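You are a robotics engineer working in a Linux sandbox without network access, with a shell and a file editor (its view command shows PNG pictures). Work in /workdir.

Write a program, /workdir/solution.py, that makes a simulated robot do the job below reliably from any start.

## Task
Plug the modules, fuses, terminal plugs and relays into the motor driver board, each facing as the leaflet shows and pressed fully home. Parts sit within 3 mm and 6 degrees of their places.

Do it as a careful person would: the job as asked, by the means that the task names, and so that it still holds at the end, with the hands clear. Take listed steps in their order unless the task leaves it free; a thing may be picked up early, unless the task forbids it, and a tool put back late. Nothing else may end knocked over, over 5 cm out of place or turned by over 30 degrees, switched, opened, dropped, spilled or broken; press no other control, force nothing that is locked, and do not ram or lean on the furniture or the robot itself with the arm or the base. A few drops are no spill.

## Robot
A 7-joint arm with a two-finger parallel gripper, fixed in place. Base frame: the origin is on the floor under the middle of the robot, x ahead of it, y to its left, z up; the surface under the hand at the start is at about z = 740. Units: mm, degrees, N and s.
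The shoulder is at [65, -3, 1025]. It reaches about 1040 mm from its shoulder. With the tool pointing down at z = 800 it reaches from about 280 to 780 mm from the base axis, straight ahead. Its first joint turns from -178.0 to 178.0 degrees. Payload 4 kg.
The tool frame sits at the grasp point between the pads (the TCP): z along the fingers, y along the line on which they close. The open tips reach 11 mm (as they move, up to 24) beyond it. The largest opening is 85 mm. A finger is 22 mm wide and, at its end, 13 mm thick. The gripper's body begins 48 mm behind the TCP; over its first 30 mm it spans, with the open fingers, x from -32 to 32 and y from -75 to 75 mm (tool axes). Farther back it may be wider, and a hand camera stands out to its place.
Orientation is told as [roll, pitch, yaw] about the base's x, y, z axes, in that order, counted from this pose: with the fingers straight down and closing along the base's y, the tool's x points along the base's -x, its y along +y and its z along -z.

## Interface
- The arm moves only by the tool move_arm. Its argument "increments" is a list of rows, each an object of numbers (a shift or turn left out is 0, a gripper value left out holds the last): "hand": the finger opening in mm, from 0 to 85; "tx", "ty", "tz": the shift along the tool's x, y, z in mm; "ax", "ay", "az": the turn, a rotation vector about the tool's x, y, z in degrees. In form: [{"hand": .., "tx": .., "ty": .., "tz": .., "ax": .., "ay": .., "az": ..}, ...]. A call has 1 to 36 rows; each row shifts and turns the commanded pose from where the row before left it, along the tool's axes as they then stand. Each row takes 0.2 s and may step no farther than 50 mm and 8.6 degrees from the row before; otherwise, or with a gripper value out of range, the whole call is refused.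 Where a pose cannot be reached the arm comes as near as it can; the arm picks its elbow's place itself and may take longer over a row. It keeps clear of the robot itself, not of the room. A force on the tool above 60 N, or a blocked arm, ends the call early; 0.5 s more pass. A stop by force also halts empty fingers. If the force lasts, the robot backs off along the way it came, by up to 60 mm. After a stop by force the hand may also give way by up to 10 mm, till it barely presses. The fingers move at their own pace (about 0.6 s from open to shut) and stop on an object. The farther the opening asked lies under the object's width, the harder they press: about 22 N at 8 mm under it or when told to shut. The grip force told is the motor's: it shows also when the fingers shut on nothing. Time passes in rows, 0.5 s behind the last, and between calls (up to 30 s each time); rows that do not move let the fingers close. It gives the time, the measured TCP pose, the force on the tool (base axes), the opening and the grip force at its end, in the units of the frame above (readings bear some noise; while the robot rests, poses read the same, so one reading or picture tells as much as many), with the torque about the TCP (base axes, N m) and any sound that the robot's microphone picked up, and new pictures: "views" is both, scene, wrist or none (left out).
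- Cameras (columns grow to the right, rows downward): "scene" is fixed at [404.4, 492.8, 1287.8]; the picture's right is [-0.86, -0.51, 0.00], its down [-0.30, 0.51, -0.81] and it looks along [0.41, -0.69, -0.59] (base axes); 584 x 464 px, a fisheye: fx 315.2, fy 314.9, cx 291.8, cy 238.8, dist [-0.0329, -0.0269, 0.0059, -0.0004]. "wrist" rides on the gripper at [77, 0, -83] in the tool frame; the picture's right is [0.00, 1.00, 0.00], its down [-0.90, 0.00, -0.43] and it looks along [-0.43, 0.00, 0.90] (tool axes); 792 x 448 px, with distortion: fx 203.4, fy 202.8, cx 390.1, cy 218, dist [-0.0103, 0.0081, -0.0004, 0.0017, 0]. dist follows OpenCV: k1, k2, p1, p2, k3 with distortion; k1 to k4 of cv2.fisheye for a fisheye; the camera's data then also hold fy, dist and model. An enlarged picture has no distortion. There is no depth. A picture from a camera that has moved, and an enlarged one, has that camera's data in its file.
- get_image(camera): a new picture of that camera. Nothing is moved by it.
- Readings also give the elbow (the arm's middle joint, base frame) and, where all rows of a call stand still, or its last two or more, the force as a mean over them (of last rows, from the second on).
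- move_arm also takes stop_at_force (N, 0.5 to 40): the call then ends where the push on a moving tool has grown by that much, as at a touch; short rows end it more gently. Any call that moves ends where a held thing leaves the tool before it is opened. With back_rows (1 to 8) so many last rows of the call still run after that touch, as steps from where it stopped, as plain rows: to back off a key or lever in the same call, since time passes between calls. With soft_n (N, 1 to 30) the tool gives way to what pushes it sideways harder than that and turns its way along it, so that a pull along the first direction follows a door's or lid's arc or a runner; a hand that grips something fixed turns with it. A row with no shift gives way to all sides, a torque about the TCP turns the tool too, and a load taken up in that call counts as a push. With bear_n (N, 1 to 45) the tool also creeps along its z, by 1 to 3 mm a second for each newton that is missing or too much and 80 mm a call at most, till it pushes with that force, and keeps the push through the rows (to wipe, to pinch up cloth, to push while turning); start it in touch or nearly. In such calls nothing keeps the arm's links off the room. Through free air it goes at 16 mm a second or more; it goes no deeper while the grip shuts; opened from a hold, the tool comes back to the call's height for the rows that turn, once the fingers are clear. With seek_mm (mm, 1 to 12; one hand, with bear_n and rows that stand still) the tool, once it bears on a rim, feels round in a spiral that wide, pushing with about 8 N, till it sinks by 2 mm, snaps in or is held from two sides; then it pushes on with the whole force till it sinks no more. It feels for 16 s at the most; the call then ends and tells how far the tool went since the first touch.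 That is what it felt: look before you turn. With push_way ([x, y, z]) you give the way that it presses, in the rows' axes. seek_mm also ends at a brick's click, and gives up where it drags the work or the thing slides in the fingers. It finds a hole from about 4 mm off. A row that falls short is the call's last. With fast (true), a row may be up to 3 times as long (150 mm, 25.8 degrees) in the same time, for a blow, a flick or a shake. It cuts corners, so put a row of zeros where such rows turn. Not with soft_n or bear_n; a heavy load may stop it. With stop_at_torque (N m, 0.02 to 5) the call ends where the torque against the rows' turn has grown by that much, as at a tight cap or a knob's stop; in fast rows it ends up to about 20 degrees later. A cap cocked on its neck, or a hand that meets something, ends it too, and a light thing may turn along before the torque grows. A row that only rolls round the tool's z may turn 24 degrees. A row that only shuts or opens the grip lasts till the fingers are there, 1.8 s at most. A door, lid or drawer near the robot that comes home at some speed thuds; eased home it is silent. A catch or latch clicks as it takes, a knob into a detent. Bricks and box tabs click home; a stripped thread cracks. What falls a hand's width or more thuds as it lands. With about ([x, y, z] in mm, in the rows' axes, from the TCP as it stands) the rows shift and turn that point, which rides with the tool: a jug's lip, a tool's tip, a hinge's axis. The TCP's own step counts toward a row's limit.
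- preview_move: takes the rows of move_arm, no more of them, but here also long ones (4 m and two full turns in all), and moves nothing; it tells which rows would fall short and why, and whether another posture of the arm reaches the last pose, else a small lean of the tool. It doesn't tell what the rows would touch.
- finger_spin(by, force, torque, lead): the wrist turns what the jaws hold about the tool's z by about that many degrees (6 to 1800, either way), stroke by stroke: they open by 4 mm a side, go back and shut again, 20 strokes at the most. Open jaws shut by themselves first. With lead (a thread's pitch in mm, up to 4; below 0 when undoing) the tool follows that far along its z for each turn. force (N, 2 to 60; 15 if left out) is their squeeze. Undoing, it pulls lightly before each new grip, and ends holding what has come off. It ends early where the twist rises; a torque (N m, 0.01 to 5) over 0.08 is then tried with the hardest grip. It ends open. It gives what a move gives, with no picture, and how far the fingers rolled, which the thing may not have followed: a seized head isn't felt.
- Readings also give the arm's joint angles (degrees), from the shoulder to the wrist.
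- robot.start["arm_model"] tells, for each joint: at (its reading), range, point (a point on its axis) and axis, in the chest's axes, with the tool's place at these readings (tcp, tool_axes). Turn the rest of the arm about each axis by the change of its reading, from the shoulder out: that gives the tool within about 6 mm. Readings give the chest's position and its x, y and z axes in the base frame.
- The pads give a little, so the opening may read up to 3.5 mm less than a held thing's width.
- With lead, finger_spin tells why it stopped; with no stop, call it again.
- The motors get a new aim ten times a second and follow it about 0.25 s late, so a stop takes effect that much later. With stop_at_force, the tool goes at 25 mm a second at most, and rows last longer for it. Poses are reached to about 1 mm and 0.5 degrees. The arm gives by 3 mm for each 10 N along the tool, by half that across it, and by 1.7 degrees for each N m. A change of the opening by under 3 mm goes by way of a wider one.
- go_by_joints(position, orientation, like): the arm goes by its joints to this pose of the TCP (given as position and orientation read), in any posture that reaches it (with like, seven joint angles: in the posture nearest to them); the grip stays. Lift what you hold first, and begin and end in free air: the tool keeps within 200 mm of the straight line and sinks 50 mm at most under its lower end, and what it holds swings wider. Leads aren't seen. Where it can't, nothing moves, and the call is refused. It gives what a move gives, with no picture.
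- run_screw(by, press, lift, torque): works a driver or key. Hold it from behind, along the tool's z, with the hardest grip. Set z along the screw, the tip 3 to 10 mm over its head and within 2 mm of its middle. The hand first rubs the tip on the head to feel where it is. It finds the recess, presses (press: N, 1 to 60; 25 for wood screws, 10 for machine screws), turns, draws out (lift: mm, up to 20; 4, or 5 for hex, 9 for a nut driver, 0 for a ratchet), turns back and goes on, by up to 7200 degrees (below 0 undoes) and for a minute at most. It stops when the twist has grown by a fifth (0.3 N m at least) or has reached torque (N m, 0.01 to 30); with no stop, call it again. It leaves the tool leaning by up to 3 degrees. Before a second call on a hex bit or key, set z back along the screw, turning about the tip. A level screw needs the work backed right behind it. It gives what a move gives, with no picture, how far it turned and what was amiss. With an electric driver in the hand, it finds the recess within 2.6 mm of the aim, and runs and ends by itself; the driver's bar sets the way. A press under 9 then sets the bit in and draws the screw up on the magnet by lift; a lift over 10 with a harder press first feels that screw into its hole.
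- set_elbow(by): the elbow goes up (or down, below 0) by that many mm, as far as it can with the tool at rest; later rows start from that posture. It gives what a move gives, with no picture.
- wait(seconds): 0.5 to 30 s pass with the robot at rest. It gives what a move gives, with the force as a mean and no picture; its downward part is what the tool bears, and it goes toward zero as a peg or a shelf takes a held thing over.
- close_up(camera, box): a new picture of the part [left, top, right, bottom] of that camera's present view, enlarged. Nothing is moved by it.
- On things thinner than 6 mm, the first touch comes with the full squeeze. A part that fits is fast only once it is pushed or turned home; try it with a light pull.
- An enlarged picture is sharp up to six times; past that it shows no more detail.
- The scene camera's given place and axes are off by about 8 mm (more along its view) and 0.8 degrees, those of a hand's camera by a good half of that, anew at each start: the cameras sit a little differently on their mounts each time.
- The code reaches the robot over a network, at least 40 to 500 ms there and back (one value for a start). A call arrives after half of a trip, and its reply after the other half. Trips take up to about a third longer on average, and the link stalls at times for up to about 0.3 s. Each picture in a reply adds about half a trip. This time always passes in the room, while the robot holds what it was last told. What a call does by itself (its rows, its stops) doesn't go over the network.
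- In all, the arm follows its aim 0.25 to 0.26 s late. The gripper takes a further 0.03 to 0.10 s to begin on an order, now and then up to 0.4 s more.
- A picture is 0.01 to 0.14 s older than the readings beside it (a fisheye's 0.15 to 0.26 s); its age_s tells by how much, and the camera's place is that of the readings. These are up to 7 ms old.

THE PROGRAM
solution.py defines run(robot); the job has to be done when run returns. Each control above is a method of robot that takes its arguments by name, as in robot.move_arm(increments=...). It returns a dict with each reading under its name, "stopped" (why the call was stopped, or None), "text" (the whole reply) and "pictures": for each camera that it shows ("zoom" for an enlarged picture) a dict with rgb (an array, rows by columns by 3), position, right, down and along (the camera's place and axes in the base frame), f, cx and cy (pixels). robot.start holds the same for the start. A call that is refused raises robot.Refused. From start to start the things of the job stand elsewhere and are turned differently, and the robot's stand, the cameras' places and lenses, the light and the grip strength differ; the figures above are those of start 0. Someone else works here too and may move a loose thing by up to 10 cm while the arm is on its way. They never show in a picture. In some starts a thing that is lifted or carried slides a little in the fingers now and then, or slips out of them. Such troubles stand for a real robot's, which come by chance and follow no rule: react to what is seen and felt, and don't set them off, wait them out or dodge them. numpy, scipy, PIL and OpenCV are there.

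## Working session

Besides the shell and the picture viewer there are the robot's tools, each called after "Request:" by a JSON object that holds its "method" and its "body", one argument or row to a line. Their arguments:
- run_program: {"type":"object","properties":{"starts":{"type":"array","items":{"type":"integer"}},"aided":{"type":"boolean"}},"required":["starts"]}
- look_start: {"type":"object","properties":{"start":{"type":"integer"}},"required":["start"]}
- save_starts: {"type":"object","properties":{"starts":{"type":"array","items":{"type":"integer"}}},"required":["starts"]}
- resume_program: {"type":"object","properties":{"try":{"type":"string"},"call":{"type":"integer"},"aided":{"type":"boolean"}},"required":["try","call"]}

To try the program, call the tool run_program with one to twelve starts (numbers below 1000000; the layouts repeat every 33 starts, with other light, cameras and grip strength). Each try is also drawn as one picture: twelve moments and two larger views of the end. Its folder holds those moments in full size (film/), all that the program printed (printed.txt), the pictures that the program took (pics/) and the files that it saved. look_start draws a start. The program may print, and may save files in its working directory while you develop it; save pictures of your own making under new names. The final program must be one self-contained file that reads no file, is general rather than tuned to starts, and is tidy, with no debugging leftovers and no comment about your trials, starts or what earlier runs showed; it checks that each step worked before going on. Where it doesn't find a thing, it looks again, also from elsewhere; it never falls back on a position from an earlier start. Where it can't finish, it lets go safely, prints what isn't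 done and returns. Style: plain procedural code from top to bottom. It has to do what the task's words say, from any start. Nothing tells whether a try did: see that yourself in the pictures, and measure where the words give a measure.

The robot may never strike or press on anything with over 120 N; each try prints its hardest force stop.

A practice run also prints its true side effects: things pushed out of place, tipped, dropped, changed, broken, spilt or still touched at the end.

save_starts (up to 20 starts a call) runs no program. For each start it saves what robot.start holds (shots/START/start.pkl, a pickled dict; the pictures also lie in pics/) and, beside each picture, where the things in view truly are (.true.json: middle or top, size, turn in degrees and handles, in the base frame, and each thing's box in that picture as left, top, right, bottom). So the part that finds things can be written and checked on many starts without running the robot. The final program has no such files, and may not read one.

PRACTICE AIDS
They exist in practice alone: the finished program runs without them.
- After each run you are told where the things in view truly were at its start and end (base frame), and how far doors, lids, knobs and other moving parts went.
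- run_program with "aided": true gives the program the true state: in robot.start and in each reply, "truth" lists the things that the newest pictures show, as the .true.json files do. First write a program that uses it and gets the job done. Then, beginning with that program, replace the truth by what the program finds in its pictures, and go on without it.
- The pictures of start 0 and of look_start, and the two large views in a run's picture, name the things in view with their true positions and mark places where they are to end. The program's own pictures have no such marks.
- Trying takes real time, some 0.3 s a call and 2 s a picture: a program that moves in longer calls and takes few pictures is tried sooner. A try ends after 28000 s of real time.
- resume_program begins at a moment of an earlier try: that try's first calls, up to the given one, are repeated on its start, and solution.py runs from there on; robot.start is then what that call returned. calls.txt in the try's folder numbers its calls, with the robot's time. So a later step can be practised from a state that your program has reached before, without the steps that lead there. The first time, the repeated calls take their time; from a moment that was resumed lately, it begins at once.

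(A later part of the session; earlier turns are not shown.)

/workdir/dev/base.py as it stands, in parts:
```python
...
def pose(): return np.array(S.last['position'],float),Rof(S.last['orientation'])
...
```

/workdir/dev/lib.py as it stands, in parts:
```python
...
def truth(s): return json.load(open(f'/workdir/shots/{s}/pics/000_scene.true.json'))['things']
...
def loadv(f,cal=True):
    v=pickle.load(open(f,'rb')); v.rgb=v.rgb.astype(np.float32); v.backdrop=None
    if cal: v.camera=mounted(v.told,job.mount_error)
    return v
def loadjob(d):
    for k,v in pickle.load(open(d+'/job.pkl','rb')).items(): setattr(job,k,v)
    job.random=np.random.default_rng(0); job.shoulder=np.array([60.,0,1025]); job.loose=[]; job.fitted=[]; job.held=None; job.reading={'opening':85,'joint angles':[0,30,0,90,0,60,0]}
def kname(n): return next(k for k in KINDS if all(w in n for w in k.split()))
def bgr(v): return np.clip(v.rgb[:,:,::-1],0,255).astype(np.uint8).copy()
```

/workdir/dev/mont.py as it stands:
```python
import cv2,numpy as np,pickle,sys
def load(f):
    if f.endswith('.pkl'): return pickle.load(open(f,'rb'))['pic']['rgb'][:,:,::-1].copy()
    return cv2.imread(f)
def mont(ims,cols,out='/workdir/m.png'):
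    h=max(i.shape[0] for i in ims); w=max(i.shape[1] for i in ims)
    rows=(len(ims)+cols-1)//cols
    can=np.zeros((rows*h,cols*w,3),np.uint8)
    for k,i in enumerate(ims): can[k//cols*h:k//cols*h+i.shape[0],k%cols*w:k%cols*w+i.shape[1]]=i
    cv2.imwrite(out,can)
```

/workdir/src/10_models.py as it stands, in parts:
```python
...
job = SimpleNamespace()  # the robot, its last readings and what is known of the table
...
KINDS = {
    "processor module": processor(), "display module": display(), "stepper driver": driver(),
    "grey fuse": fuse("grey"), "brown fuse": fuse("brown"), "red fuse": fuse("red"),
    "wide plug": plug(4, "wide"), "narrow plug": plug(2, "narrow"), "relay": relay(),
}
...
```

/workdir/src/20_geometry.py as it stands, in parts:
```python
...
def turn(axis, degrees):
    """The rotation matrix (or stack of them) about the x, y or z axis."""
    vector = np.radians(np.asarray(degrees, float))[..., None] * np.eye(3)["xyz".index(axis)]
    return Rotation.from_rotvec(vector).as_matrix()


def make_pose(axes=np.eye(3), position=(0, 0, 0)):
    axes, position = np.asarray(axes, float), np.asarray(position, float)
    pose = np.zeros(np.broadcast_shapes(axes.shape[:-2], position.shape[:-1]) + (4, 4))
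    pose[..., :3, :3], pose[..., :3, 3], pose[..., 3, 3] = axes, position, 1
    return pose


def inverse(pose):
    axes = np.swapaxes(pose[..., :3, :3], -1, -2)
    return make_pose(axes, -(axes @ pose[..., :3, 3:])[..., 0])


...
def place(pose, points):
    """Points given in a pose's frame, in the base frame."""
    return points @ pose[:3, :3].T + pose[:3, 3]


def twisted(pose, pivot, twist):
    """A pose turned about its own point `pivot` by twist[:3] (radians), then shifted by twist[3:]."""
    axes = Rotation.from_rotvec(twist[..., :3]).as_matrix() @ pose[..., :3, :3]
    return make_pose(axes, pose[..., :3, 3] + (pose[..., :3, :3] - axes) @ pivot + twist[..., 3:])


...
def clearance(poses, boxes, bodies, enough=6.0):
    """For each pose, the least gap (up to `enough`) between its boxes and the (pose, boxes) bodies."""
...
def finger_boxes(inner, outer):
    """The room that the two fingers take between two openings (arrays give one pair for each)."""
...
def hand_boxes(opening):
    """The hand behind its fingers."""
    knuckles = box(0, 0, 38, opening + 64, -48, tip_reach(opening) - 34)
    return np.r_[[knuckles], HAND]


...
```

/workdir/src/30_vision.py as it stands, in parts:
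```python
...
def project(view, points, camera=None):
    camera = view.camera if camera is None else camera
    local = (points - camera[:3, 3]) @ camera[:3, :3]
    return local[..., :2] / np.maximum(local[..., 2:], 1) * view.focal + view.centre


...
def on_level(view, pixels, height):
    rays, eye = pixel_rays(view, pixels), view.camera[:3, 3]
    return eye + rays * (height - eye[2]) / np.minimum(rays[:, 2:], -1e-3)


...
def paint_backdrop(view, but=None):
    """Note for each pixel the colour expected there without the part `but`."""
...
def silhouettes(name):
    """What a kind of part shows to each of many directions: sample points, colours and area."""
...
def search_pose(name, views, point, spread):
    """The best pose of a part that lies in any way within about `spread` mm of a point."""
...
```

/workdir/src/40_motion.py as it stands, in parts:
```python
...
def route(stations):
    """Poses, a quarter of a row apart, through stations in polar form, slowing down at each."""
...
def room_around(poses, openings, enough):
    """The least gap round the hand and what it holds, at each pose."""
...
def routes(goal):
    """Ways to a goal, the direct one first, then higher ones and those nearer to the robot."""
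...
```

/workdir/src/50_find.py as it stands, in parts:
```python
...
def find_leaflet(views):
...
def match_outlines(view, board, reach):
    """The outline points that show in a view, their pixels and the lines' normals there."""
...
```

Request:
{"method": "run_program", "body": {
  "starts": [1,2,5,7,9,10,11,12,14,16,17,19]
}}

```text
start 1: the program ran to its end; ended at 161 s after 138 calls; force stops 0; side effects: none; picture: runs/012_start1/film.png
truly, at the start (base frame, mm): plug-in relay middle [767.0, 406.0, 761.0], turned 63.0 degrees; plug-in relay middle [619.0, 556.0, 761.0], turned 53.0 degrees; plug-in relay middle [538.0, -66.0, 765.0], turned -56.0 degrees; stepper driver middle [489.0, 129.0, 751.0], turned 4.0 degrees; stepper driver middle [465.0, 294.0, 751.0], turned 64.0 degrees; stepper driver middle [622.0, -63.0, 755.0], turned 101.0 degrees; wide terminal plug middle [446.0, 413.0, 750.0], turned 116.0 degrees; wide terminal plug middle [600.0, -311.0, 750.0], turned -12.0 degrees; wide terminal plug middle [422.0, -131.0, 750.0], turned -123.0 degrees; display module middle [562.0, -127.0, 755.0], turned 87.0 degrees; processor module middle [392.0, 309.0, 747.0], turned 111.0 degrees; narrow terminal plug middle [774.0, 284.0, 750.0], turned -86.0 degrees; red blade fuse middle [429.0, 515.0, 742.0], turned -175.0 degrees; brown blade fuse middle [705.0, -249.0, 742.0], turned 121.0 degrees; grey blade fuse middle [640.0, 410.0, 746.0], turned 106.0 degrees
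truly, at the end (base frame, mm): plug-in relay middle [767.0, 406.0, 761.0], turned 63.0 degrees; plug-in relay middle [619.0, 556.0, 761.0], turned 53.0 degrees; plug-in relay middle [538.0, -66.0, 765.0], turned -56.0 degrees; stepper driver middle [489.0, 129.0, 751.0], turned 4.0 degrees; stepper driver middle [465.0, 294.0, 751.0], turned 64.0 degrees; stepper driver middle [622.0, -63.0, 755.0], turned 101.0 degrees; wide terminal plug middle [446.0, 413.0, 750.0], turned 116.0 degrees; wide terminal plug middle [600.0, -311.0, 750.0], turned -12.0 degrees; wide terminal plug middle [422.0, -131.0, 750.0], turned -123.0 degrees; display module middle [562.0, -127.0, 755.0], turned 87.0 degrees; processor module middle [392.0, 309.0, 747.0], turned 111.0 degrees; narrow terminal plug middle [774.0, 284.0, 750.0], turned -86.0 degrees; red blade fuse middle [429.0, 515.0, 742.0], turned -175.0 degrees; grey blade fuse middle [640.0, 410.0, 746.0], turned 106.0 degrees; leaflet middle [871.0, 33.0, 873.0], turned -84.0 degrees

start 2: the program ran to its end; ended at 178 s after 138 calls; force stops 0; side effects: none; picture: runs/012_start2/film.png
truly, at the start (base frame, mm): plug-in relay middle [697.0, 177.0, 761.0], turned -153.0 degrees; plug-in relay middle [676.0, 37.0, 761.0], turned -22.0 degrees; plug-in relay middle [393.0, -17.0, 761.0], turned 41.0 degrees; stepper driver middle [388.0, 197.0, 751.0], turned 8.0 degrees; stepper driver middle [528.0, 441.0, 751.0], turned -42.0 degrees; stepper driver middle [461.0, -376.0, 751.0], turned -168.0 degrees; wide terminal plug middle [591.0, 438.0, 750.0], turned 53.0 degrees; wide terminal plug middle [547.0, -207.0, 754.0], turned -99.0 degrees; wide terminal plug middle [357.0, -142.0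, 750.0], turned -118.0 degrees; display module middle [607.0, -171.0, 753.0], turned -152.0 degrees; processor module middle [360.0, 110.0, 747.0], turned 97.0 degrees; narrow terminal plug middle [707.0, 324.0, 750.0], turned -134.0 degrees; red blade fuse middle [546.0, 318.0, 746.0], turned -56.0 degrees; brown blade fuse middle [667.0, -187.0, 742.0], turned 72.0 degrees; grey blade fuse middle [744.0, 301.0, 742.0], turned -60.0 degrees
truly, at the end (base frame, mm): plug-in relay middle [697.0, 177.0, 761.0], turned -153.0 degrees; plug-in relay middle [676.0, 37.0, 761.0], turned -22.0 degrees; plug-in relay middle [393.0, -17.0, 761.0], turned 41.0 degrees; stepper driver middle [388.0, 197.0, 751.0], turned 8.0 degrees; stepper driver middle [461.0, -376.0, 751.0], turned -168.0 degrees; wide terminal plug middle [547.0, -207.0, 754.0], turned -99.0 degrees; wide terminal plug middle [357.0, -142.0, 750.0], turned -118.0 degrees; display module middle [607.0, -171.0, 753.0], turned -152.0 degrees; processor module middle [360.0, 110.0, 747.0], turned 97.0 degrees; brown blade fuse middle [667.0, -187.0, 742.0], turned 72.0 degrees; leaflet middle [854.0, 0.0, 873.0], turned -93.0 degrees

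start 5: the program ran to its end; ended at 154 s after 138 calls; force stops 0; side effects: none; picture: runs/012_start5/film.png
truly, at the start (base frame, mm): plug-in relay middle [734.0, 366.0, 761.0], turned -161.0 degrees; plug-in relay middle [552.0, 252.0, 765.0], turned -92.0 degrees; plug-in relay middle [377.0, 45.0, 761.0], turned -87.0 degrees; stepper driver middle [483.0, 416.0, 755.0], turned 125.0 degrees; stepper driver middle [713.0, 228.0, 751.0], turned 22.0 degrees; stepper driver middle [532.0, -104.0, 751.0], turned -90.0 degrees; wide terminal plug middle [392.0, 178.0, 750.0], turned 146.0 degrees; wide terminal plug middle [438.0, -33.0, 750.0], turned 171.0 degrees; wide terminal plug middle [688.0, -131.0, 750.0], turned -146.0 degrees; display module middle [712.0, 114.0, 749.0], turned -92.0 degrees; processor module middle [692.0, 428.0, 747.0], turned -131.0 degrees; narrow terminal plug middle [448.0, 280.0, 750.0], turned -59.0 degrees; red blade fuse middle [364.0, 276.0, 742.0], turned 138.0 degrees; brown blade fuse middle [476.0, -260.0, 745.0], turned -25.0 degrees; grey blade fuse middle [421.0, 90.0, 742.0], turned 120.0 degrees
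truly, at the end (base frame, mm): plug-in relay middle [734.0, 366.0, 761.0], turned -161.0 degrees; plug-in relay middle [552.0, 252.0, 765.0], turned -92.0 degrees; plug-in relay middle [377.0, 45.0, 761.0], turned -87.0 degrees; stepper driver middle [483.0, 416.0, 755.0], turned 125.0 degrees; stepper driver middle [713.0, 228.0, 751.0], turned 22.0 degrees; stepper driver middle [532.0, -104.0, 751.0], turned -90.0 degrees; wide terminal plug middle [392.0, 178.0, 750.0], turned 146.0 degrees; wide terminal plug middle [438.0, -33.0, 750.0], turned 171.0 degrees; wide terminal plug middle [688.0, -131.0, 750.0], turned -146.0 degrees; display module middle [712.0, 114.0, 749.0], turned -92.0 degrees; processor module middle [692.0, 428.0, 747.0], turned -131.0 degrees; narrow terminal plug middle [448.0, 280.0, 750.0], turned -59.0 degrees; brown blade fuse middle [476.0, -260.0, 745.0], turned -25.0 degrees; grey blade fuse middle [421.0, 90.0, 742.0], turned 120.0 degrees

start 7: the program ran to its end; ended at 161 s after 138 calls; force stops 0; side effects: none; picture: runs/012_start7/film.png
truly, at the start (base frame, mm): plug-in relay middle [702.0, 92.0, 761.0], turned -39.0 degrees; plug-in relay middle [687.0, 14.0, 761.0], turned 88.0 degrees; plug-in relay middle [431.0, -229.0, 761.0], turned -22.0 degrees; stepper driver middle [459.0, 225.0, 747.0], turned 90.0 degrees; stepper driver middle [557.0, 367.0, 751.0], turned 23.0 degrees; stepper driver middle [449.0, -131.0, 747.0], turned 55.0 degrees; wide terminal plug middle [476.0, 181.0, 750.0], turned -180.0 degrees; wide terminal plug middle [590.0, -196.0, 750.0], turned -112.0 degrees; wide terminal plug middle [711.0, -106.0, 750.0], turned 75.0 degrees; display module middle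 [601.0, -381.0, 749.0], turned 49.0 degrees; processor module middle [711.0, 380.0, 747.0], turned -96.0 degrees; narrow terminal plug middle [556.0, 134.0, 750.0], turned -4.0 degrees; red blade fuse middle [748.0, 241.0, 742.0], turned -75.0 degrees; brown blade fuse middle [499.0, -359.0, 746.0], turned 76.0 degrees; grey blade fuse middle [365.0, -16.0, 742.0], turned -178.0 degrees
truly, at the end (base frame, mm): plug-in relay middle [702.0, 92.0, 761.0], turned -39.0 degrees; plug-in relay middle [687.0, 14.0, 761.0], turned 88.0 degrees; plug-in relay middle [431.0, -229.0, 761.0], turned -22.0 degrees; stepper driver middle [459.0, 225.0, 747.0], turned 90.0 degrees; stepper driver middle [557.0, 367.0, 751.0], turned 23.0 degrees; stepper driver middle [449.0, -131.0, 747.0], turned 55.0 degrees; wide terminal plug middle [476.0, 181.0, 750.0], turned -180.0 degrees; wide terminal plug middle [590.0, -196.0, 750.0], turned -112.0 degrees; wide terminal plug middle [711.0, -106.0, 750.0], turned 75.0 degrees; processor module middle [711.0, 380.0, 747.0], turned -96.0 degrees; narrow terminal plug middle [556.0, 134.0, 750.0], turned -4.0 degrees; red blade fuse middle [748.0, 241.0, 742.0], turned -75.0 degrees; brown blade fuse middle [499.0, -359.0, 746.0], turned 76.0 degrees; grey blade fuse middle [365.0, -16.0, 742.0], turned -178.0 degrees; leaflet middle [847.0, -42.0, 873.0], turned -86.0 degrees

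start 9: the program ran to its end; ended at 141 s after 138 calls; force stops 0; side effects: none; picture: runs/012_start9/film.png
truly, at the start (base frame, mm): plug-in relay middle [384.0, 103.0, 761.0], turned -103.0 degrees; plug-in relay middle [348.0, 254.0, 761.0], turned -112.0 degrees; plug-in relay middle [491.0, -181.0, 765.0], turned 100.0 degrees; stepper driver middle [692.0, 383.0, 751.0], turned 134.0 degrees; stepper driver middle [598.0, 390.0, 755.0], turned -30.0 degrees; stepper driver middle [695.0, -220.0, 751.0], turned -77.0 degrees; wide terminal plug middle [605.0, 288.0, 749.0], turned 112.0 degrees; wide terminal plug middle [368.0, -13.0, 750.0], turned 69.0 degrees; wide terminal plug middle [713.0, -154.0, 750.0], turned -87.0 degrees; display module middle [440.0, 38.0, 749.0], turned -159.0 degrees; processor module middle [454.0, 358.0, 746.0], turned -100.0 degrees; narrow terminal plug middle [456.0, 485.0, 750.0], turned 135.0 degrees; red blade fuse middle [388.0, 505.0, 742.0], turned 119.0 degrees; brown blade fuse middle [694.0, -35.0, 742.0], turned 25.0 degrees; grey blade fuse middle [663.0, 308.0, 742.0], turned -91.0 degrees; leaflet middle [862.0, 160.0, 873.0], turned -80.0 degrees
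truly, at the end (base frame, mm): plug-in relay middle [384.0, 103.0, 761.0], turned -103.0 degrees; plug-in relay middle [348.0, 254.0, 761.0], turned -112.0 degrees; plug-in relay middle [491.0, -181.0, 765.0], turned 100.0 degrees; stepper driver middle [692.0, 383.0, 751.0], turned 134.0 degrees; stepper driver middle [598.0, 390.0, 755.0], turned -30.0 degrees; stepper driver middle [695.0, -220.0, 751.0], turned -77.0 degrees; wide terminal plug middle [605.0, 288.0, 749.0], turned 112.0 degrees; wide terminal plug middle [368.0, -13.0, 750.0], turned 69.0 degrees; wide terminal plug middle [713.0, -154.0, 750.0], turned -87.0 degrees; display module middle [440.0, 38.0, 749.0], turned -159.0 degrees; processor module middle [454.0, 358.0, 746.0], turned -100.0 degrees; narrow terminal plug middle [456.0, 485.0, 750.0], turned 135.0 degrees; red blade fuse middle [388.0, 505.0, 742.0], turned 119.0 degrees; grey blade fuse middle [663.0, 308.0, 742.0], turned -91.0 degrees; leaflet middle [862.0, 160.0, 873.0], turned -80.0 degrees

start 10: the program ran to its end; ended at 141 s after 132 calls; force stops 0; side effects: none; picture: runs/012_start10/film.png
truly, at the start (base frame, mm): plug-in relay middle [381.0, 282.0, 761.0], turned 102.0 degrees; plug-in relay middle [695.0, 549.0, 761.0], turned 26.0 degrees; plug-in relay middle [698.0, 32.0, 761.0], turned -74.0 degrees; stepper driver middle [480.0, 477.0, 755.0], turned 46.0 degrees; stepper driver middle [452.0, 408.0, 751.0], turned 95.0 degrees; stepper driver middle [785.0, -45.0, 751.0], turned 178.0 degrees; wide terminal plug middle [433.0, 567.0, 750.0], turned -19.0 degrees; wide terminal plug middle [601.0, -234.0, 750.0], turned 137.0 degrees; wide terminal plug middle [554.0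, -237.0, 750.0], turned -1.0 degrees; display module middle [679.0, -64.0, 749.0], turned -90.0 degrees; processor module middle [648.0, 347.0, 750.0], turned 144.0 degrees; narrow terminal plug middle [692.0, 203.0, 750.0], turned -88.0 degrees; red blade fuse middle [378.0, 231.0, 742.0], turned 168.0 degrees; brown blade fuse middle [485.0, -135.0, 746.0], turned -100.0 degrees
truly, at the end (base frame, mm): plug-in relay middle [381.0, 282.0, 761.0], turned 102.0 degrees; plug-in relay middle [695.0, 549.0, 761.0], turned 26.0 degrees; plug-in relay middle [698.0, 32.0, 761.0], turned -74.0 degrees; stepper driver middle [480.0, 477.0, 755.0], turned 46.0 degrees; stepper driver middle [452.0, 408.0, 751.0], turned 95.0 degrees; wide terminal plug middle [433.0, 567.0, 750.0], turned -19.0 degrees; wide terminal plug middle [601.0, -234.0, 750.0], turned 137.0 degrees; display module middle [679.0, -64.0, 749.0], turned -90.0 degrees; red blade fuse middle [378.0, 231.0, 742.0], turned 168.0 degrees; leaflet middle [867.0, 219.0, 873.0], turned -84.0 degrees

start 11: the program ran to its end; ended at 147 s after 138 calls; force stops 0; side effects: none; picture: runs/012_start11/film.png
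truly, at the start (base frame, mm): plug-in relay middle [521.0, 255.0, 761.0], turned -23.0 degrees; plug-in relay middle [473.0, 172.0, 761.0], turned -120.0 degrees; plug-in relay middle [406.0, -52.0, 761.0], turned 161.0 degrees; stepper driver middle [662.0, 408.0, 751.0], turned -30.0 degrees; stepper driver middle [421.0, 344.0, 751.0], turned -148.0 degrees; stepper driver middle [719.0, -254.0, 747.0], turned 77.0 degrees; wide terminal plug middle [725.0, 85.0, 750.0], turned 93.0 degrees; wide terminal plug middle [866.0, -273.0, 750.0], turned 119.0 degrees; wide terminal plug middle [726.0, -125.0, 750.0], turned 89.0 degrees; display module middle [477.0, -30.0, 749.0], turned 93.0 degrees; processor module middle [443.0, 84.0, 747.0], turned 23.0 degrees; narrow terminal plug middle [516.0, 379.0, 745.0], turned 12.0 degrees; red blade fuse middle [581.0, 370.0, 746.0], turned 89.0 degrees; brown blade fuse middle [459.0, -300.0, 742.0], turned 83.0 degrees; grey blade fuse middle [659.0, 172.0, 751.0], turned 165.0 degrees
truly, at the end (base frame, mm): plug-in relay middle [521.0, 255.0, 761.0], turned -23.0 degrees; plug-in relay middle [473.0, 172.0, 761.0], turned -120.0 degrees; plug-in relay middle [406.0, -52.0, 761.0], turned 161.0 degrees; stepper driver middle [719.0, -254.0, 747.0], turned 77.0 degrees; wide terminal plug middle [725.0, 85.0, 750.0], turned 93.0 degrees; wide terminal plug middle [866.0, -273.0, 750.0], turned 119.0 degrees; wide terminal plug middle [726.0, -125.0, 750.0], turned 89.0 degrees; display module middle [477.0, -30.0, 749.0], turned 93.0 degrees; processor module middle [443.0, 84.0, 747.0], turned 23.0 degrees; brown blade fuse middle [459.0, -300.0, 742.0], turned 83.0 degrees; grey blade fuse middle [659.0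, 172.0, 751.0], turned 165.0 degrees; leaflet middle [865.0, -3.0, 873.0], turned -85.0 degrees

start 12: the program ran to its end; ended at 148 s after 138 calls; force stops 0; side effects: none; picture: runs/012_start12/film.png
truly, at the start (base frame, mm): plug-in relay middle [476.0, 256.0, 754.0], turned 0.0 degrees; plug-in relay middle [433.0, -1.0, 761.0], turned -151.0 degrees; plug-in relay middle [680.0, -33.0, 761.0], turned 77.0 degrees; stepper driver middle [734.0, 287.0, 751.0], turned 106.0 degrees; stepper driver middle [807.0, 305.0, 751.0], turned 119.0 degrees; stepper driver middle [697.0, -128.0, 751.0], turned -165.0 degrees; wide terminal plug middle [420.0, 76.0, 750.0], turned 122.0 degrees; wide terminal plug middle [523.0, -75.0, 755.0], turned 120.0 degrees; wide terminal plug middle [694.0, 87.0, 750.0], turned 119.0 degrees; display module middle [591.0, -301.0, 749.0], turned -166.0 degrees; processor module middle [395.0, 342.0, 747.0], turned -27.0 degrees; narrow terminal plug middle [427.0, 202.0, 750.0], turned 100.0 degrees; red blade fuse middle [744.0, 371.0, 742.0], turned 67.0 degrees; brown blade fuse middle [649.0, -309.0, 742.0], turned -104.0 degrees; grey blade fuse middle [535.0, 245.0, 744.0], turned 167.0 degrees
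truly, at the end (base frame, mm): plug-in relay middle [476.0, 256.0, 754.0], turned 0.0 degrees; plug-in relay middle [433.0, -1.0, 761.0], turned -151.0 degrees; plug-in relay middle [680.0, -33.0, 761.0], turned 77.0 degrees; stepper driver middle [734.0, 287.0, 751.0], turned 106.0 degrees; stepper driver middle [807.0, 305.0, 751.0], turned 119.0 degrees; stepper driver middle [697.0, -128.0, 751.0], turned -165.0 degrees; wide terminal plug middle [420.0, 76.0, 750.0], turned 122.0 degrees; wide terminal plug middle [523.0, -75.0, 755.0], turned 120.0 degrees; wide terminal plug middle [694.0, 87.0, 750.0], turned 119.0 degrees; display module middle [591.0, -301.0, 749.0], turned -166.0 degrees; narrow terminal plug middle [427.0, 202.0, 750.0], turned 100.0 degrees; red blade fuse middle [744.0, 371.0, 742.0], turned 67.0 degrees; brown blade fuse middle [649.0, -309.0, 742.0], turned -104.0 degrees; grey blade fuse middle [535.0, 245.0, 744.0], turned 167.0 degrees; leaflet middle [842.0, 27.0, 873.0], turned -92.0 degrees

start 14: the program ran to its end; ended at 128 s after 126 calls; force stops 0; side effects: none; picture: runs/012_start14/film.png
truly, at the start (base frame, mm): plug-in relay middle [383.0, 185.0, 761.0], turned -152.0 degrees; plug-in relay middle [516.0, 247.0, 761.0], turned -15.0 degrees; plug-in relay middle [429.0, -154.0, 761.0], turned -1.0 degrees; stepper driver middle [607.0, 181.0, 749.0], turned -175.0 degrees; stepper driver middle [454.0, -114.0, 751.0], turned 92.0 degrees; wide terminal plug middle [656.0, 271.0, 754.0], turned 177.0 degrees; wide terminal plug middle [570.0, -373.0, 750.0], turned 41.0 degrees; wide terminal plug middle [498.0, 63.0, 750.0], turned 155.0 degrees; display module middle [719.0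, 18.0, 751.0], turned 168.0 degrees; processor module middle [477.0, 138.0, 747.0], turned 5.0 degrees; red blade fuse middle [701.0, 223.0, 746.0], turned -105.0 degrees; brown blade fuse middle [476.0, 16.0, 742.0], turned -23.0 degrees; grey blade fuse middle [386.0, 133.0, 742.0], turned 128.0 degrees
truly, at the end (base frame, mm): plug-in relay middle [383.0, 185.0, 761.0], turned -152.0 degrees; plug-in relay middle [516.0, 247.0, 761.0], turned -15.0 degrees; plug-in relay middle [429.0, -154.0, 761.0], turned -1.0 degrees; stepper driver middle [607.0, 181.0, 749.0], turned -175.0 degrees; stepper driver middle [454.0, -114.0, 751.0], turned 92.0 degrees; wide terminal plug middle [656.0, 271.0, 754.0], turned 177.0 degrees; wide terminal plug middle [570.0, -373.0, 750.0], turned 41.0 degrees; wide terminal plug middle [498.0, 63.0, 750.0], turned 155.0 degrees; display module middle [719.0, 18.0, 751.0], turned 168.0 degrees; processor module middle [477.0, 138.0, 747.0], turned 5.0 degrees; brown blade fuse middle [476.0, 16.0, 742.0], turned -23.0 degrees

start 16: the program ran to its end; ended at 151 s after 138 calls; force stops 0; side effects: none; picture: runs/012_start16/film.png
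truly, at the start (base frame, mm): plug-in relay middle [728.0, 203.0, 761.0], turned 48.0 degrees; plug-in relay middle [420.0, 127.0, 761.0], turned -15.0 degrees; plug-in relay middle [554.0, -200.0, 753.0], turned -90.0 degrees; stepper driver middle [509.0, 335.0, 755.0], turned 30.0 degrees; stepper driver middle [459.0, -3.0, 751.0], turned -15.0 degrees; stepper driver middle [459.0, -224.0, 747.0], turned 105.0 degrees; wide terminal plug middle [526.0, 212.0, 754.0], turned -108.0 degrees; wide terminal plug middle [619.0, -196.0, 750.0], turned 159.0 degrees; wide terminal plug middle [365.0, -63.0, 750.0], turned -122.0 degrees; display module middle [682.0, -288.0, 749.0], turned -85.0 degrees; processor module middle [415.0, -143.0, 747.0], turned 38.0 degrees; narrow terminal plug middle [371.0, 185.0, 750.0], turned 59.0 degrees; red blade fuse middle [464.0, 92.0, 744.0], turned 97.0 degrees; brown blade fuse middle [427.0, -331.0, 742.0], turned 93.0 degrees; grey blade fuse middle [826.0, 221.0, 742.0], turned -57.0 degrees; leaflet middle [844.0, -41.0, 873.0], turned -90.0 degrees
truly, at the end (base frame, mm): plug-in relay middle [779.0, 266.0, 751.0], turned -127.0 degrees; plug-in relay middle [420.0, 127.0, 761.0], turned -15.0 degrees; plug-in relay middle [554.0, -200.0, 753.0], turned -90.0 degrees; stepper driver middle [509.0, 335.0, 755.0], turned 30.0 degrees; stepper driver middle [459.0, -3.0, 751.0], turned -15.0 degrees; stepper driver middle [459.0, -224.0, 747.0], turned 105.0 degrees; wide terminal plug middle [526.0, 212.0, 754.0], turned -108.0 degrees; wide terminal plug middle [619.0, -196.0, 750.0], turned 159.0 degrees; wide terminal plug middle [365.0, -63.0, 750.0], turned -122.0 degrees; display module middle [682.0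, -288.0, 749.0], turned -85.0 degrees; processor module middle [415.0, -143.0, 747.0], turned 38.0 degrees; narrow terminal plug middle [371.0, 185.0, 750.0], turned 59.0 degrees; red blade fuse middle [464.0, 92.0, 744.0], turned 97.0 degrees; grey blade fuse middle [826.0, 221.0, 742.0], turned -57.0 degrees; leaflet middle [844.0, -41.0, 873.0], turned -90.0 degrees

start 17: the program ran to its end; ended at 178 s after 132 calls; force stops 0; side effects: none; picture: runs/012_start17/film.png
truly, at the start (base frame, mm): plug-in relay middle [738.0, 222.0, 751.0], turned -173.0 degrees; plug-in relay middle [451.0, 262.0, 761.0], turned -48.0 degrees; plug-in relay middle [567.0, -77.0, 765.0], turned 114.0 degrees; stepper driver middle [852.0, 426.0, 751.0], turned -5.0 degrees; stepper driver middle [469.0, -106.0, 751.0], turned 99.0 degrees; wide terminal plug middle [840.0, 314.0, 750.0], turned -162.0 degrees; wide terminal plug middle [622.0, 4.0, 747.0], turned -158.0 degrees; wide terminal plug middle [765.0, -129.0, 750.0], turned 172.0 degrees; display module middle [730.0, -43.0, 749.0], turned 77.0 degrees; processor module middle [759.0, 336.0, 747.0], turned 120.0 degrees; narrow terminal plug middle [470.0, 472.0, 750.0], turned 78.0 degrees; red blade fuse middle [401.0, 255.0, 742.0], turned -2.0 degrees; brown blade fuse middle [700.0, -124.0, 746.0], turned -126.0 degrees; grey blade fuse middle [588.0, 407.0, 746.0], turned -58.0 degrees
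truly, at the end (base frame, mm): plug-in relay middle [738.0, 222.0, 751.0], turned -173.0 degrees; plug-in relay middle [451.0, 262.0, 761.0], turned -48.0 degrees; plug-in relay middle [567.0, -77.0, 765.0], turned 114.0 degrees; stepper driver middle [852.0, 426.0, 751.0], turned -5.0 degrees; stepper driver middle [469.0, -106.0, 751.0], turned 99.0 degrees; wide terminal plug middle [840.0, 314.0, 750.0], turned -162.0 degrees; wide terminal plug middle [622.0, 4.0, 747.0], turned -158.0 degrees; processor module middle [759.0, 336.0, 747.0], turned 120.0 degrees; narrow terminal plug middle [470.0, 472.0, 750.0], turned 78.0 degrees; red blade fuse middle [401.0, 255.0, 742.0], turned -2.0 degrees; grey blade fuse middle [588.0, 407.0, 746.0], turned -58.0 degrees; leaflet middle [900.0, 62.0, 873.0], turned -91.0 degrees

start 19: the program ran to its end; ended at 172 s after 138 calls; force stops 0; side effects: none; picture: runs/012_start19/film.png
truly, at the start (base frame, mm): plug-in relay middle [634.0, 89.0, 761.0], turned 7.0 degrees; plug-in relay middle [703.0, 165.0, 754.0], turned 180.0 degrees; plug-in relay middle [740.0, -40.0, 761.0], turned 58.0 degrees; stepper driver middle [734.0, 3.0, 750.0], turned 171.0 degrees; stepper driver middle [581.0, 287.0, 755.0], turned -35.0 degrees; stepper driver middle [395.0, -326.0, 751.0], turned 110.0 degrees; wide terminal plug middle [472.0, -51.0, 750.0], turned -8.0 degrees; wide terminal plug middle [744.0, -423.0, 750.0], turned 114.0 degrees; wide terminal plug middle [462.0, -299.0, 750.0], turned -90.0 degrees; display module middle [678.0, -448.0, 749.0], turned -145.0 degrees; processor module middle [772.0, 133.0, 747.0], turned -92.0 degrees; narrow terminal plug middle [474.0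, -98.0, 750.0], turned -41.0 degrees; red blade fuse middle [765.0, 211.0, 742.0], turned 148.0 degrees; brown blade fuse middle [470.0, -162.0, 742.0], turned -88.0 degrees; grey blade fuse middle [721.0, 236.0, 742.0], turned 154.0 degrees
truly, at the end (base frame, mm): plug-in relay middle [634.0, 89.0, 761.0], turned 7.0 degrees; plug-in relay middle [740.0, -40.0, 761.0], turned 58.0 degrees; stepper driver middle [734.0, 3.0, 750.0], turned 171.0 degrees; stepper driver middle [581.0, 287.0, 755.0], turned -35.0 degrees; stepper driver middle [395.0, -326.0, 751.0], turned 110.0 degrees; wide terminal plug middle [472.0, -51.0, 750.0], turned -8.0 degrees; wide terminal plug middle [462.0, -299.0, 750.0], turned -90.0 degrees; display module middle [678.0, -448.0, 749.0], turned -145.0 degrees; narrow terminal plug middle [474.0, -98.0, 750.0], turned -41.0 degrees; red blade fuse middle [765.0, 211.0, 742.0], turned 148.0 degrees; brown blade fuse middle [470.0, -162.0, 742.0], turned -88.0 degrees; grey blade fuse middle [721.0, 236.0, 742.0], turned 154.0 degrees
```

```bash
cd /workdir; for d in runs/012_*; do echo $d $(sed -n '2p;3p;5p' $d/log.txt | cut -c1-125) $(grep -c FAIL $d/log.txt) $(grep leaf $d/log.txt); done; cat runs/012_start16/log.txt | cut -c1-200
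```

```text
runs/012_start1 7 6 [0.99 1. 1. 1. 1. 1. ] [-0.22 -0.6 -0.05] [1.77 3.75 0.53] [614.37 124.39 752.62] 739.0221104251758 43.9 [0.99 1. 1. 1. 1. 1. ] [-0.21 -0.61 -0.02] [ 1.75 3.98 -0.19] [614.29 124.42 753.46] 739.8609714044784 60.6 0
runs/012_start10 7 6 [1. 1. 1. 1. 1. 1.] [ 0.04 -0.21 0.07] [-2.74 2.39 -9.12] [564.46 174.9 753.04] 739.4447887104689 42.9 [1. 1. 1. 1. 1. 1.] [ 0.04 -0.21 0.09] [-2.75 2.51 -9.46] [564.43 174.92 753.45] 739.8464520416738 55.7 0
runs/012_start11 7 6 [1. 1. 1. 1. 1. 1.] [-0.83 0.15 0.12] [ -3.06 1.46 -10.31] [615.52 24.23 752.7 ] 739.0987559096451 40.9 [1. 1. 1. 1. 1. 1.] [-0.82 0.14 0.16] [ -3.08 1.7 -10.99] [615.44 24.26 753.49] 739.8865273965888 55.1 0
runs/012_start12 7 6 [1. 1. 1. 1. 0.99 1. ] [-0.02 0.64 -0.02] [-2.75 -4.73 -2.97] [564.97 74.44 752.89] 739.2927230331907 44.2 [1. 1. 1. 1. 0.99 1. ] [-0. 0.63 0.01] [-2.75 -4.53 -3.53] [564.91 74.46 753.54] 739.9397796952055 57.6 0
runs/012_start14 7 6 [1. 1. 1. 1. 1. 1.] [ 0.16 0.1 -0.03] [3.2 2.62 3.43] [615.28 24.12 752.64] 739.0393687573797 41.0 [1. 1. 1. 1. 1. 1.] [0.17 0.09 0. ] [3.19 2.86 2.72] [615.2 24.15 753.46] 739.8622374094348 56.2 0
runs/012_start16 7 6 [0.99 1. 1. 1. 1. 1. ] [0.32 0.18 0. ] [-5.65 1.99 2.26] [564.43 -25.25 752.64] 739.0385971688003 41.5 [0.99 1. 1. 1. 1. 1. ] [0.32 0.17 0.03] [-5.68 2.23 1.49] [564.35 -25.22 753.53] 739.932767927923 56.2 0
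runs/012_start17 7 6 [1. 1. 1. 1. 1. 1.] [-0.16 0.14 0.02] [-1.86 -2.57 2.33] [614.86 174.08 752.74] 739.14323726527 54.9 [1. 1. 1. 1. 1. 1.] [-0.15 0.14 0.05] [-1.88 -2.32 1.63] [614.79 174.11 753.56] 739.9647383209192 69.5 0
runs/012_start19 7 6 [1. 1. 1. 1. 1. 1.] [0.12 0.19 0.19] [-2.7 -3.98 3.47] [614.3 -75.59 752.57] 738.9700658517368 47.7 [1. 1. 1. 1. 1. 1.] [0.14 0.18 0.22] [-2.72 -3.74 2.84] [614.23 -75.55 753.31] 739.7107831059001 62.1 0
runs/012_start2 7 6 [1. 1. 1. 1. 0.98 1. ] [0.12 0.52 0.14] [ 1.43 -0.39 -0.84] [564.32 24.48 753.05] 739.4526539078963 51.3 [1. 1. 1. 1. 0.98 1. ] [0.12 0.51 0.16] [ 1.42 -0.22 -1.35] [564.26 24.5 753.66] 740.0552877547734 66.0 0
runs/012_start5 7 6 [0.99 1. 1. 1. 0.99 1. ] [-0.05 0.11 -0.57] [0.69 0.89 3.49] [564.28 74.96 753.02] 739.4239653291041 44.1 [0.99 1. 1. 1. 0.99 1. ] [-0.05 0.11 -0.55] [0.68 1.06 2.95] [564.22 74.98 753.65] 740.0493585447406 61.0 0
runs/012_start7 7 6 [1. 1. 1. 1. 1. 1.] [-0.01 -0.07 -0.19] [-3.75 0.2 3.13] [564.86 -24.35 752.84] 739.2403730159823 44.4 [1. 1. 1. 1. 1. 1.] [-0.01 -0.08 -0.18] [-3.76 0.33 2.72] [564.82 -24.33 753.31] 739.7145224738546 58.1 0
runs/012_start9 7 6 [0.99 1. 1. 1. 0.99 1. ] [ 0.26 -0.09 -0.45] [-0.56 -4.46 6.99] [564.34 125.05 752.57] 738.9680643775139 42.4 [0.99 1. 1. 1. 0.99 1. ] [ 0.27 -0.1 -0.42] [-0.57 -4.2 6.24] [564.25 125.08 753.44] 739.8431141358856 57.6 0
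[564.69 -28.7  753.6 ] [750.03 -45.45 740.  ] 19.9
7 6
[0.99 1.   1.   1.   1.   1.  ] [0.32 0.18 0.  ] [-5.65  1.99  2.26] [564.43 -25.25 752.64] 739.0385971688003 41.5
felt 740.32 t 56.2 pos [300.7, -270.4, 823.5] [0.0, 0.0, 131.9] F [-0.7, 0.5, -0.6] T [0.02, 0.03, 0.02] open 0.0 22.2 stop None ["joints allow a turn about the tool's z of: [240.0, -240.0]"]
[0.99 1.   1.   1.   1.   1.  ] [0.32 0.17 0.03] [-5.68  2.23  1.49] [564.35 -25.22 753.53] 739.932767927923 56.2
7 wide plug [ 619. -196.  750.] [array([ 0.18, -0.39, -0.9 ]), array([-0.2 ,  0.53, -0.83])] 67.0 [-38.5, 59.4, -14.9, 52.3, -8.2, 84.2, -10.4]
2 relay [ 554. -200.  753.] [array([-0.32,  0.37, -0.87]), array([-0.44, -0.62, -0.65])] 72.1 [3.4, 52.7, -2.1, 77.6, 37.9, 76.7, -14.9]
5 stepper driver [ 459. -224.  747.] [array([-0.63, -0.41, -0.66]), array([-0.03,  0.25, -0.97])] 77.4 [-24.7, 32.3, 4.3, 101.8, -6.5, 47.8, -56.6]
10 processor module [ 415. -143.  747.] [array([ 0.04,  0.49, -0.87]), array([-0.75, -0.13, -0.65])] 82.3 [-3.7, 54.2, -2.7, 75.3, 16.7, 89.6, -41.4]
4 stepper driver [459.  -3. 751.] [array([-0.58, -0.09, -0.81]), array([ 0.22,  0.43, -0.88])] 88.0 [-15.6, 24.4, -3.2, 118.8, -28.7, 34.6, -84.3]
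12 red fuse [464.  92. 744.] [array([-0.01,  0.49, -0.87]), array([-0.22, -0.54, -0.81])] 94.8 [18.7, 40.4, -19.3, 96.7, 31.7, 68.9, -19.1]
1 relay [420. 127. 761.] [array([-0.29, -0.5 , -0.82]), array([-0.55,  0.44, -0.71])] 99.7 [-10.0, 42.9, -16.0, 91.0, -12.6, 72.1, -38.3]
11 narrow plug [371. 185. 750.] [array([-0.68,  0.15, -0.72]), array([-0.18, -0.73, -0.66])] 104.8 [35.8, 49.1, -25.0, 87.4, 30.9, 86.0, -16.6]
6 wide plug [526. 212. 754.] [array([ 0.03, -0.58, -0.81]), array([-0.4 ,  0.27, -0.87])] 110.5 [6.0, 46.2, -19.0, 77.1, -1.3, 68.4, -55.5]
3 stepper driver [509. 335. 755.] [array([-0.31,  0.37, -0.87]), array([ 0.08, -0.69, -0.72])] 116.2 [56.1, 61.3, -9.9, 57.8, 37.0, 90.7, -41.2]
0 relay [728. 203. 761.] [array([-0.07, -0.36, -0.93]), array([-0.26,  0.69, -0.68])] 121.7 [-7.6, 72.2, -28.8, 30.2, -9.3, 87.0, -56.0]
14 grey fuse [826. 221. 742.] [array([ 0.02, -0.04, -1.  ]), array([ 0.54, -0.51, -0.67])] 131.2 [23.6, 68.8, -24.7, 41.3, 62.9, 71.2, 63.4]
8 wide plug [365. -63. 750.] [array([-0.47, -0.55, -0.68]), array([-0.55,  0.47, -0.69])] 138.5 [-46.3, 49.3, -20.0, 90.9, -2.3, 79.2, 32.1]
13 brown fuse [ 427. -331.  742.] [array([-0.16,  0.36, -0.92]), array([-0.45, -0.58, -0.68])] 144.4 [-25.7, 51.7, -12.0, 78.0, 42.6, 77.1, 64.4]
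9 display module [ 682. -288.  749.] [array([ 0.1 , -0.69, -0.72]), array([-0.07,  0.38, -0.92])] 151.3 [-42.4, 63.7, -19.4, 42.1, -1.6, 80.5, 3.7]
```

View /workdir/runs/012_start16/film.png

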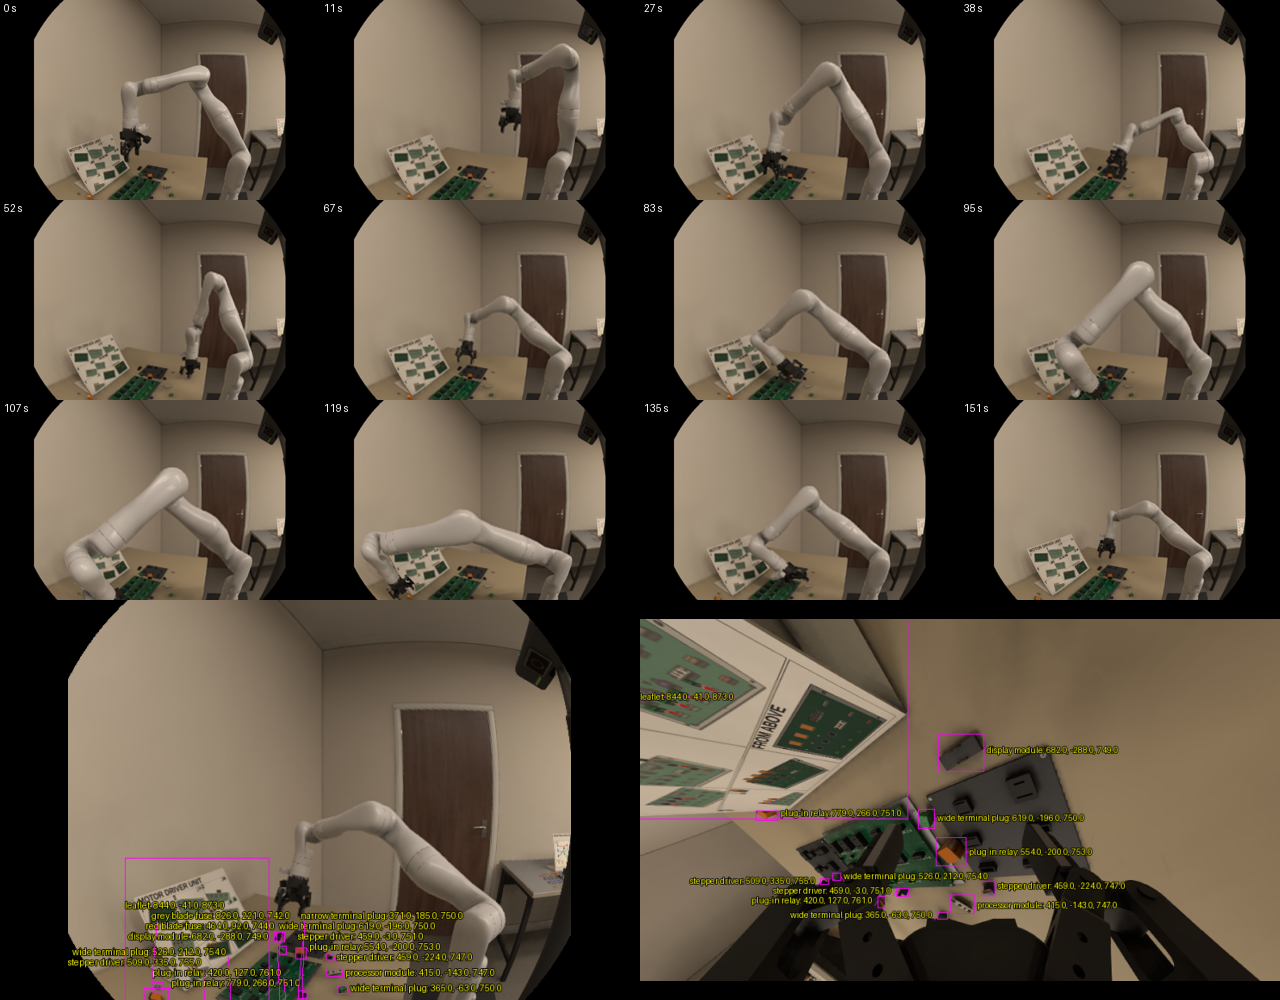

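```bash
cd /workdir; export OMP_NUM_THREADS=1
cat > dev/t5.py <<'E'
from lib import *
d='runs/012_start16'; loadjob(d)
mont([bgr(loadv(f'{d}/{n}.pkl'))[::2,::2] for n in ('s3','s2','p00_0','p00_1','p14_0','p14_1')],3)
import glob
rows=[]
for d in sorted(glob.glob('runs/012_*')):
    loadjob(d); vs=[loadv(f'{d}/b{i}.pkl') for i in range(6)]
    tb=make_pose(turn('z',-90),np.r_[np.round((job.board[:2,3]-[15,25])/50)*50+[15,25],753.6])
    out=[]
    for v in vs:
        m=match_outlines(v,job.board,3)
        def res(x):
            f=v.focal; v.focal=f*(1+x[6]); r=((project(v,place(tb,m[0]),twisted(v.camera,np.zeros(3),x[:6]))-m[1])*m[2]).sum(1); v.focal=f; return np.r_[r,x[6]*1e5]
        s=least_squares(res,np.zeros(7),loss='cauchy',f_scale=.4,x_scale=[.01]*3+[1]*3+[.01]); cam=twisted(v.camera,np.zeros(3),s.x[:6])
        e=inverse(v.told)@cam; c=v.tool[:3,:3]
        pt=on_level(v,np.array([[396.,224]]),753.6)[0]
        out.append(np.r_[np.degrees(s.x[:3]),s.x[3:6], s.x[3:6]+np.cross(s.x[:3],pt-cam[:3,3]),np.median(abs(s.fun))])
    rows.append(out)
rows=np.array(rows); print(rows.mean(0)); print(rows.std(0)); print((rows-rows.mean(1,keepdims=True)-rows.mean(0)+rows.mean((0,1))).std(0))
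E
python3 dev/t5.py
```

```text
[[ 0.06 -0.06  0.04  0.18  0.46  0.06  0.33  0.69  0.2   0.09]
 [-0.01  0.02  0.03  0.49  0.06  0.21  0.48  0.05  0.21  0.04]
 [ 0.01 -0.08  0.07  0.19  0.13  0.19  0.52  0.24  0.25  0.07]
 [ 0.01 -0.02  0.05  0.11  0.33  0.2   0.18  0.32  0.18  0.09]
 [ 0.01 -0.04  0.05  0.35  0.65  0.22  0.4   0.71  0.25  0.06]
 [-0.05 -0.05  0.07  0.27  0.22  0.1   0.53  0.11  0.2   0.04]]
[[0.04 0.07 0.08 0.42 0.45 0.13 0.47 0.48 0.14 0.01]
 [0.02 0.05 0.08 0.39 0.38 0.12 0.39 0.44 0.12 0.  ]
 [0.03 0.06 0.08 0.41 0.4  0.18 0.44 0.44 0.18 0.  ]
 [0.03 0.04 0.07 0.36 0.39 0.13 0.38 0.37 0.11 0.01]
 [0.03 0.07 0.07 0.41 0.48 0.16 0.44 0.48 0.18 0.01]
 [0.04 0.05 0.08 0.39 0.38 0.13 0.47 0.44 0.17 0.01]]
[[0.02 0.03 0.01 0.1  0.13 0.07 0.22 0.1  0.1  0.01]
 [0.02 0.03 0.01 0.09 0.1  0.1  0.14 0.09 0.09 0.01]
 [0.02 0.02 0.01 0.13 0.08 0.14 0.13 0.06 0.13 0.01]
 [0.02 0.02 0.01 0.11 0.11 0.1  0.11 0.11 0.11 0.01]
 [0.02 0.03 0.01 0.14 0.12 0.13 0.13 0.1  0.14 0.01]
 [0.02 0.03 0.01 0.08 0.06 0.09 0.17 0.07 0.13 0.01]]
```

View /workdir/m.png

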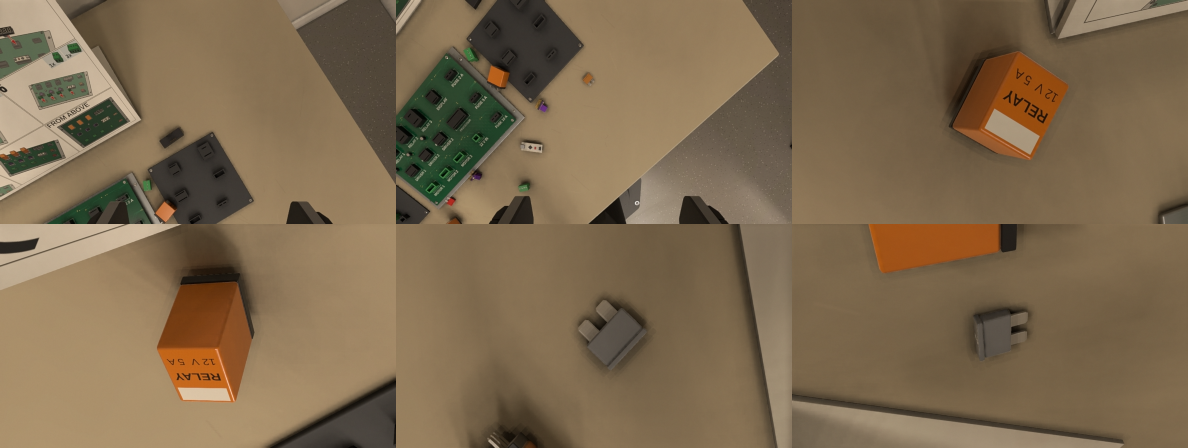

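```bash
cd /workdir; export OMP_NUM_THREADS=1
cat > dev/t6.py <<'E'
from lib import *
d='runs/012_start16'; loadjob(d)
a,b=loadv(f'{d}/p00_1.pkl'),loadv(f'{d}/p14_0.pkl')
vs=[loadv(f'{d}/p00_0.pkl'),a]
for v in vs: paint_backdrop(v)
f=search_pose('relay',vs,np.array([728,203,761.]),3)
job.loose=[SimpleNamespace(name='relay',pose=None,point=np.array([728,203,761.]))]
job.aim=a.tool; job.reading['joint angles']=[-7.6, 72.2, -28.8, 30.2, -9.3, 87.0, -56.0]
print(a.tool[:3,3],b.tool[:3,3])
for st in list(routes(b.tool))[:3]:
    P=route(st); g=room_around(P,[85],30); print(g[::4].round()); 
    print(clearance(P,np.r_[finger_boxes(85,85),hand_boxes(85)],[(f.pose,KINDS['relay'].solid)],60)[::4].round())
E
python3 dev/t6.py; grep -n "" runs/012_start16/calls.txt | sed -n 100,116p | cut -c1-250
```

```text
[719.8 164.4 863.8] [768.9 236.3 835.8]
[17. 13.  9.  7.  5.  3.  4.  9. 21. 21.]
[60. 60. 60. 56. 53. 49. 45. 43. 43. 43.]
[17. 13.  9.  7.  5.  3.  4.  9. 21. 21.]
[60. 60. 60. 56. 53. 49. 45. 43. 43. 43.]
[17. 30. 30. 30. 30. 30. 30. 30. 30. 30. 27. 25. 21.]
[60. 60. 60. 60. 60. 60. 60. 60. 48. 47. 46. 42. 43.]
100:100 107.0 s preview_move
101:101 110.5 s move_arm
102:102 110.6 s close_up
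103:103 110.8 s preview_move
104:104 112.4 s move_arm
105:105 112.5 s close_up
106:106 112.7 s preview_move
107:107 116.2 s move_arm
108:108 116.3 s close_up
109:109 116.5 s preview_move
110:110 118.7 s move_arm
111:111 118.8 s close_up
112:112 118.9 s preview_move
113:113 121.7 s move_arm
114:114 121.8 s close_up
115:115 122.0 s preview_move
116:116 125.3 s move_arm
```

```bash
cd /workdir; export OMP_NUM_THREADS=1
cat > dev/t7.py <<'E'
from lib import *
import os
def do(d):
    s=int(d.split('start')[1]); loadjob(d); T=[t for t in truth(s) if t['name']!='leaflet']; out={}
    job.leaflet=find_leaflet([loadv(f) for f in sorted(glob.glob(d+'/s?.pkl'))])
    for i,t in enumerate(T):
        name=kname(t['name']); vs=[loadv(f'{d}/p{i:02d}_{k}.pkl') for k in range(2)]
        for v in vs: paint_backdrop(v)
        f=search_pose(name,vs,np.array(t['centre'])+job.random.normal(size=3)*3,5); out[i]=f
        e=place(f.pose,KINDS[name].middle)-t['centre']; tilt=np.degrees(np.arccos(f.pose[2,2])); yaw=np.degrees(np.arctan2(f.pose[1,0],f.pose[0,0])); dy=(yaw-t['yaw']+180)%360-180
        if KINDS[name].symmetric: dy=(dy+90)%180-90
        bad=np.linalg.norm(e)>1.8 or abs(tilt-t['tilt'])>3 or (abs(dy)>3 and abs(f.pose[2,0])<.8)
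        f.bad=bad
        if bad or f.lead<25 or f.match<1 or f.agreement<.5: print(s,i,name,e,'tilt %.0f/%d dyaw %.0f agree %.2f match %.2f lead %.0f'%(tilt,t['tilt'],dy,f.agreement,f.match,f.lead),'BAD'*bad,flush=True)
    pickle.dump(out,open(d+'/fits.pkl','wb'))
if __name__=='__main__':
    from multiprocessing import Pool
    for k in KINDS: silhouettes(k)
    Pool(2).map(do,sys.argv[1:] or sorted(glob.glob('runs/01[12]_*')),1)
E
time python3 dev/t7.py
```

```text
multiprocessing.pool.RemoteTraceback: 
"""
Traceback (most recent call last):
  File "/workdir/dev/t7.py", line 14, in do
    if bad or f.lead<25 or f.match<1 or f.agreement<.5: print(s,i,name,e,'tilt %.0f/%d dyaw %.0f agree %.2f match %.2f lead %.0f'%(tilt,t['tilt'],dy,f.agreement,f.match,f.lead),'BAD'*bad,flush=True)
                                                                                                                                                                                 ~~~~~^~~~
TypeError: can't multiply sequence by non-int of type 'numpy.bool'
"""

The above exception was the direct cause of the following exception:

Traceback (most recent call last):
  File "/workdir/dev/t7.py", line 19, in <module>
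    Pool(2).map(do,sys.argv[1:] or sorted(glob.glob('runs/01[12]_*')),1)
    ~~~~~~~~~~~^^^^^^^^^^^^^^^^^^^^^^^^^^^^^^^^^^^^^^^^^^^^^^^^^^^^^^^^^
TypeError: can't multiply sequence by non-int of type 'numpy.bool'

real	1m21.591s
user	2m9.864s
sys	0m20.585s
```

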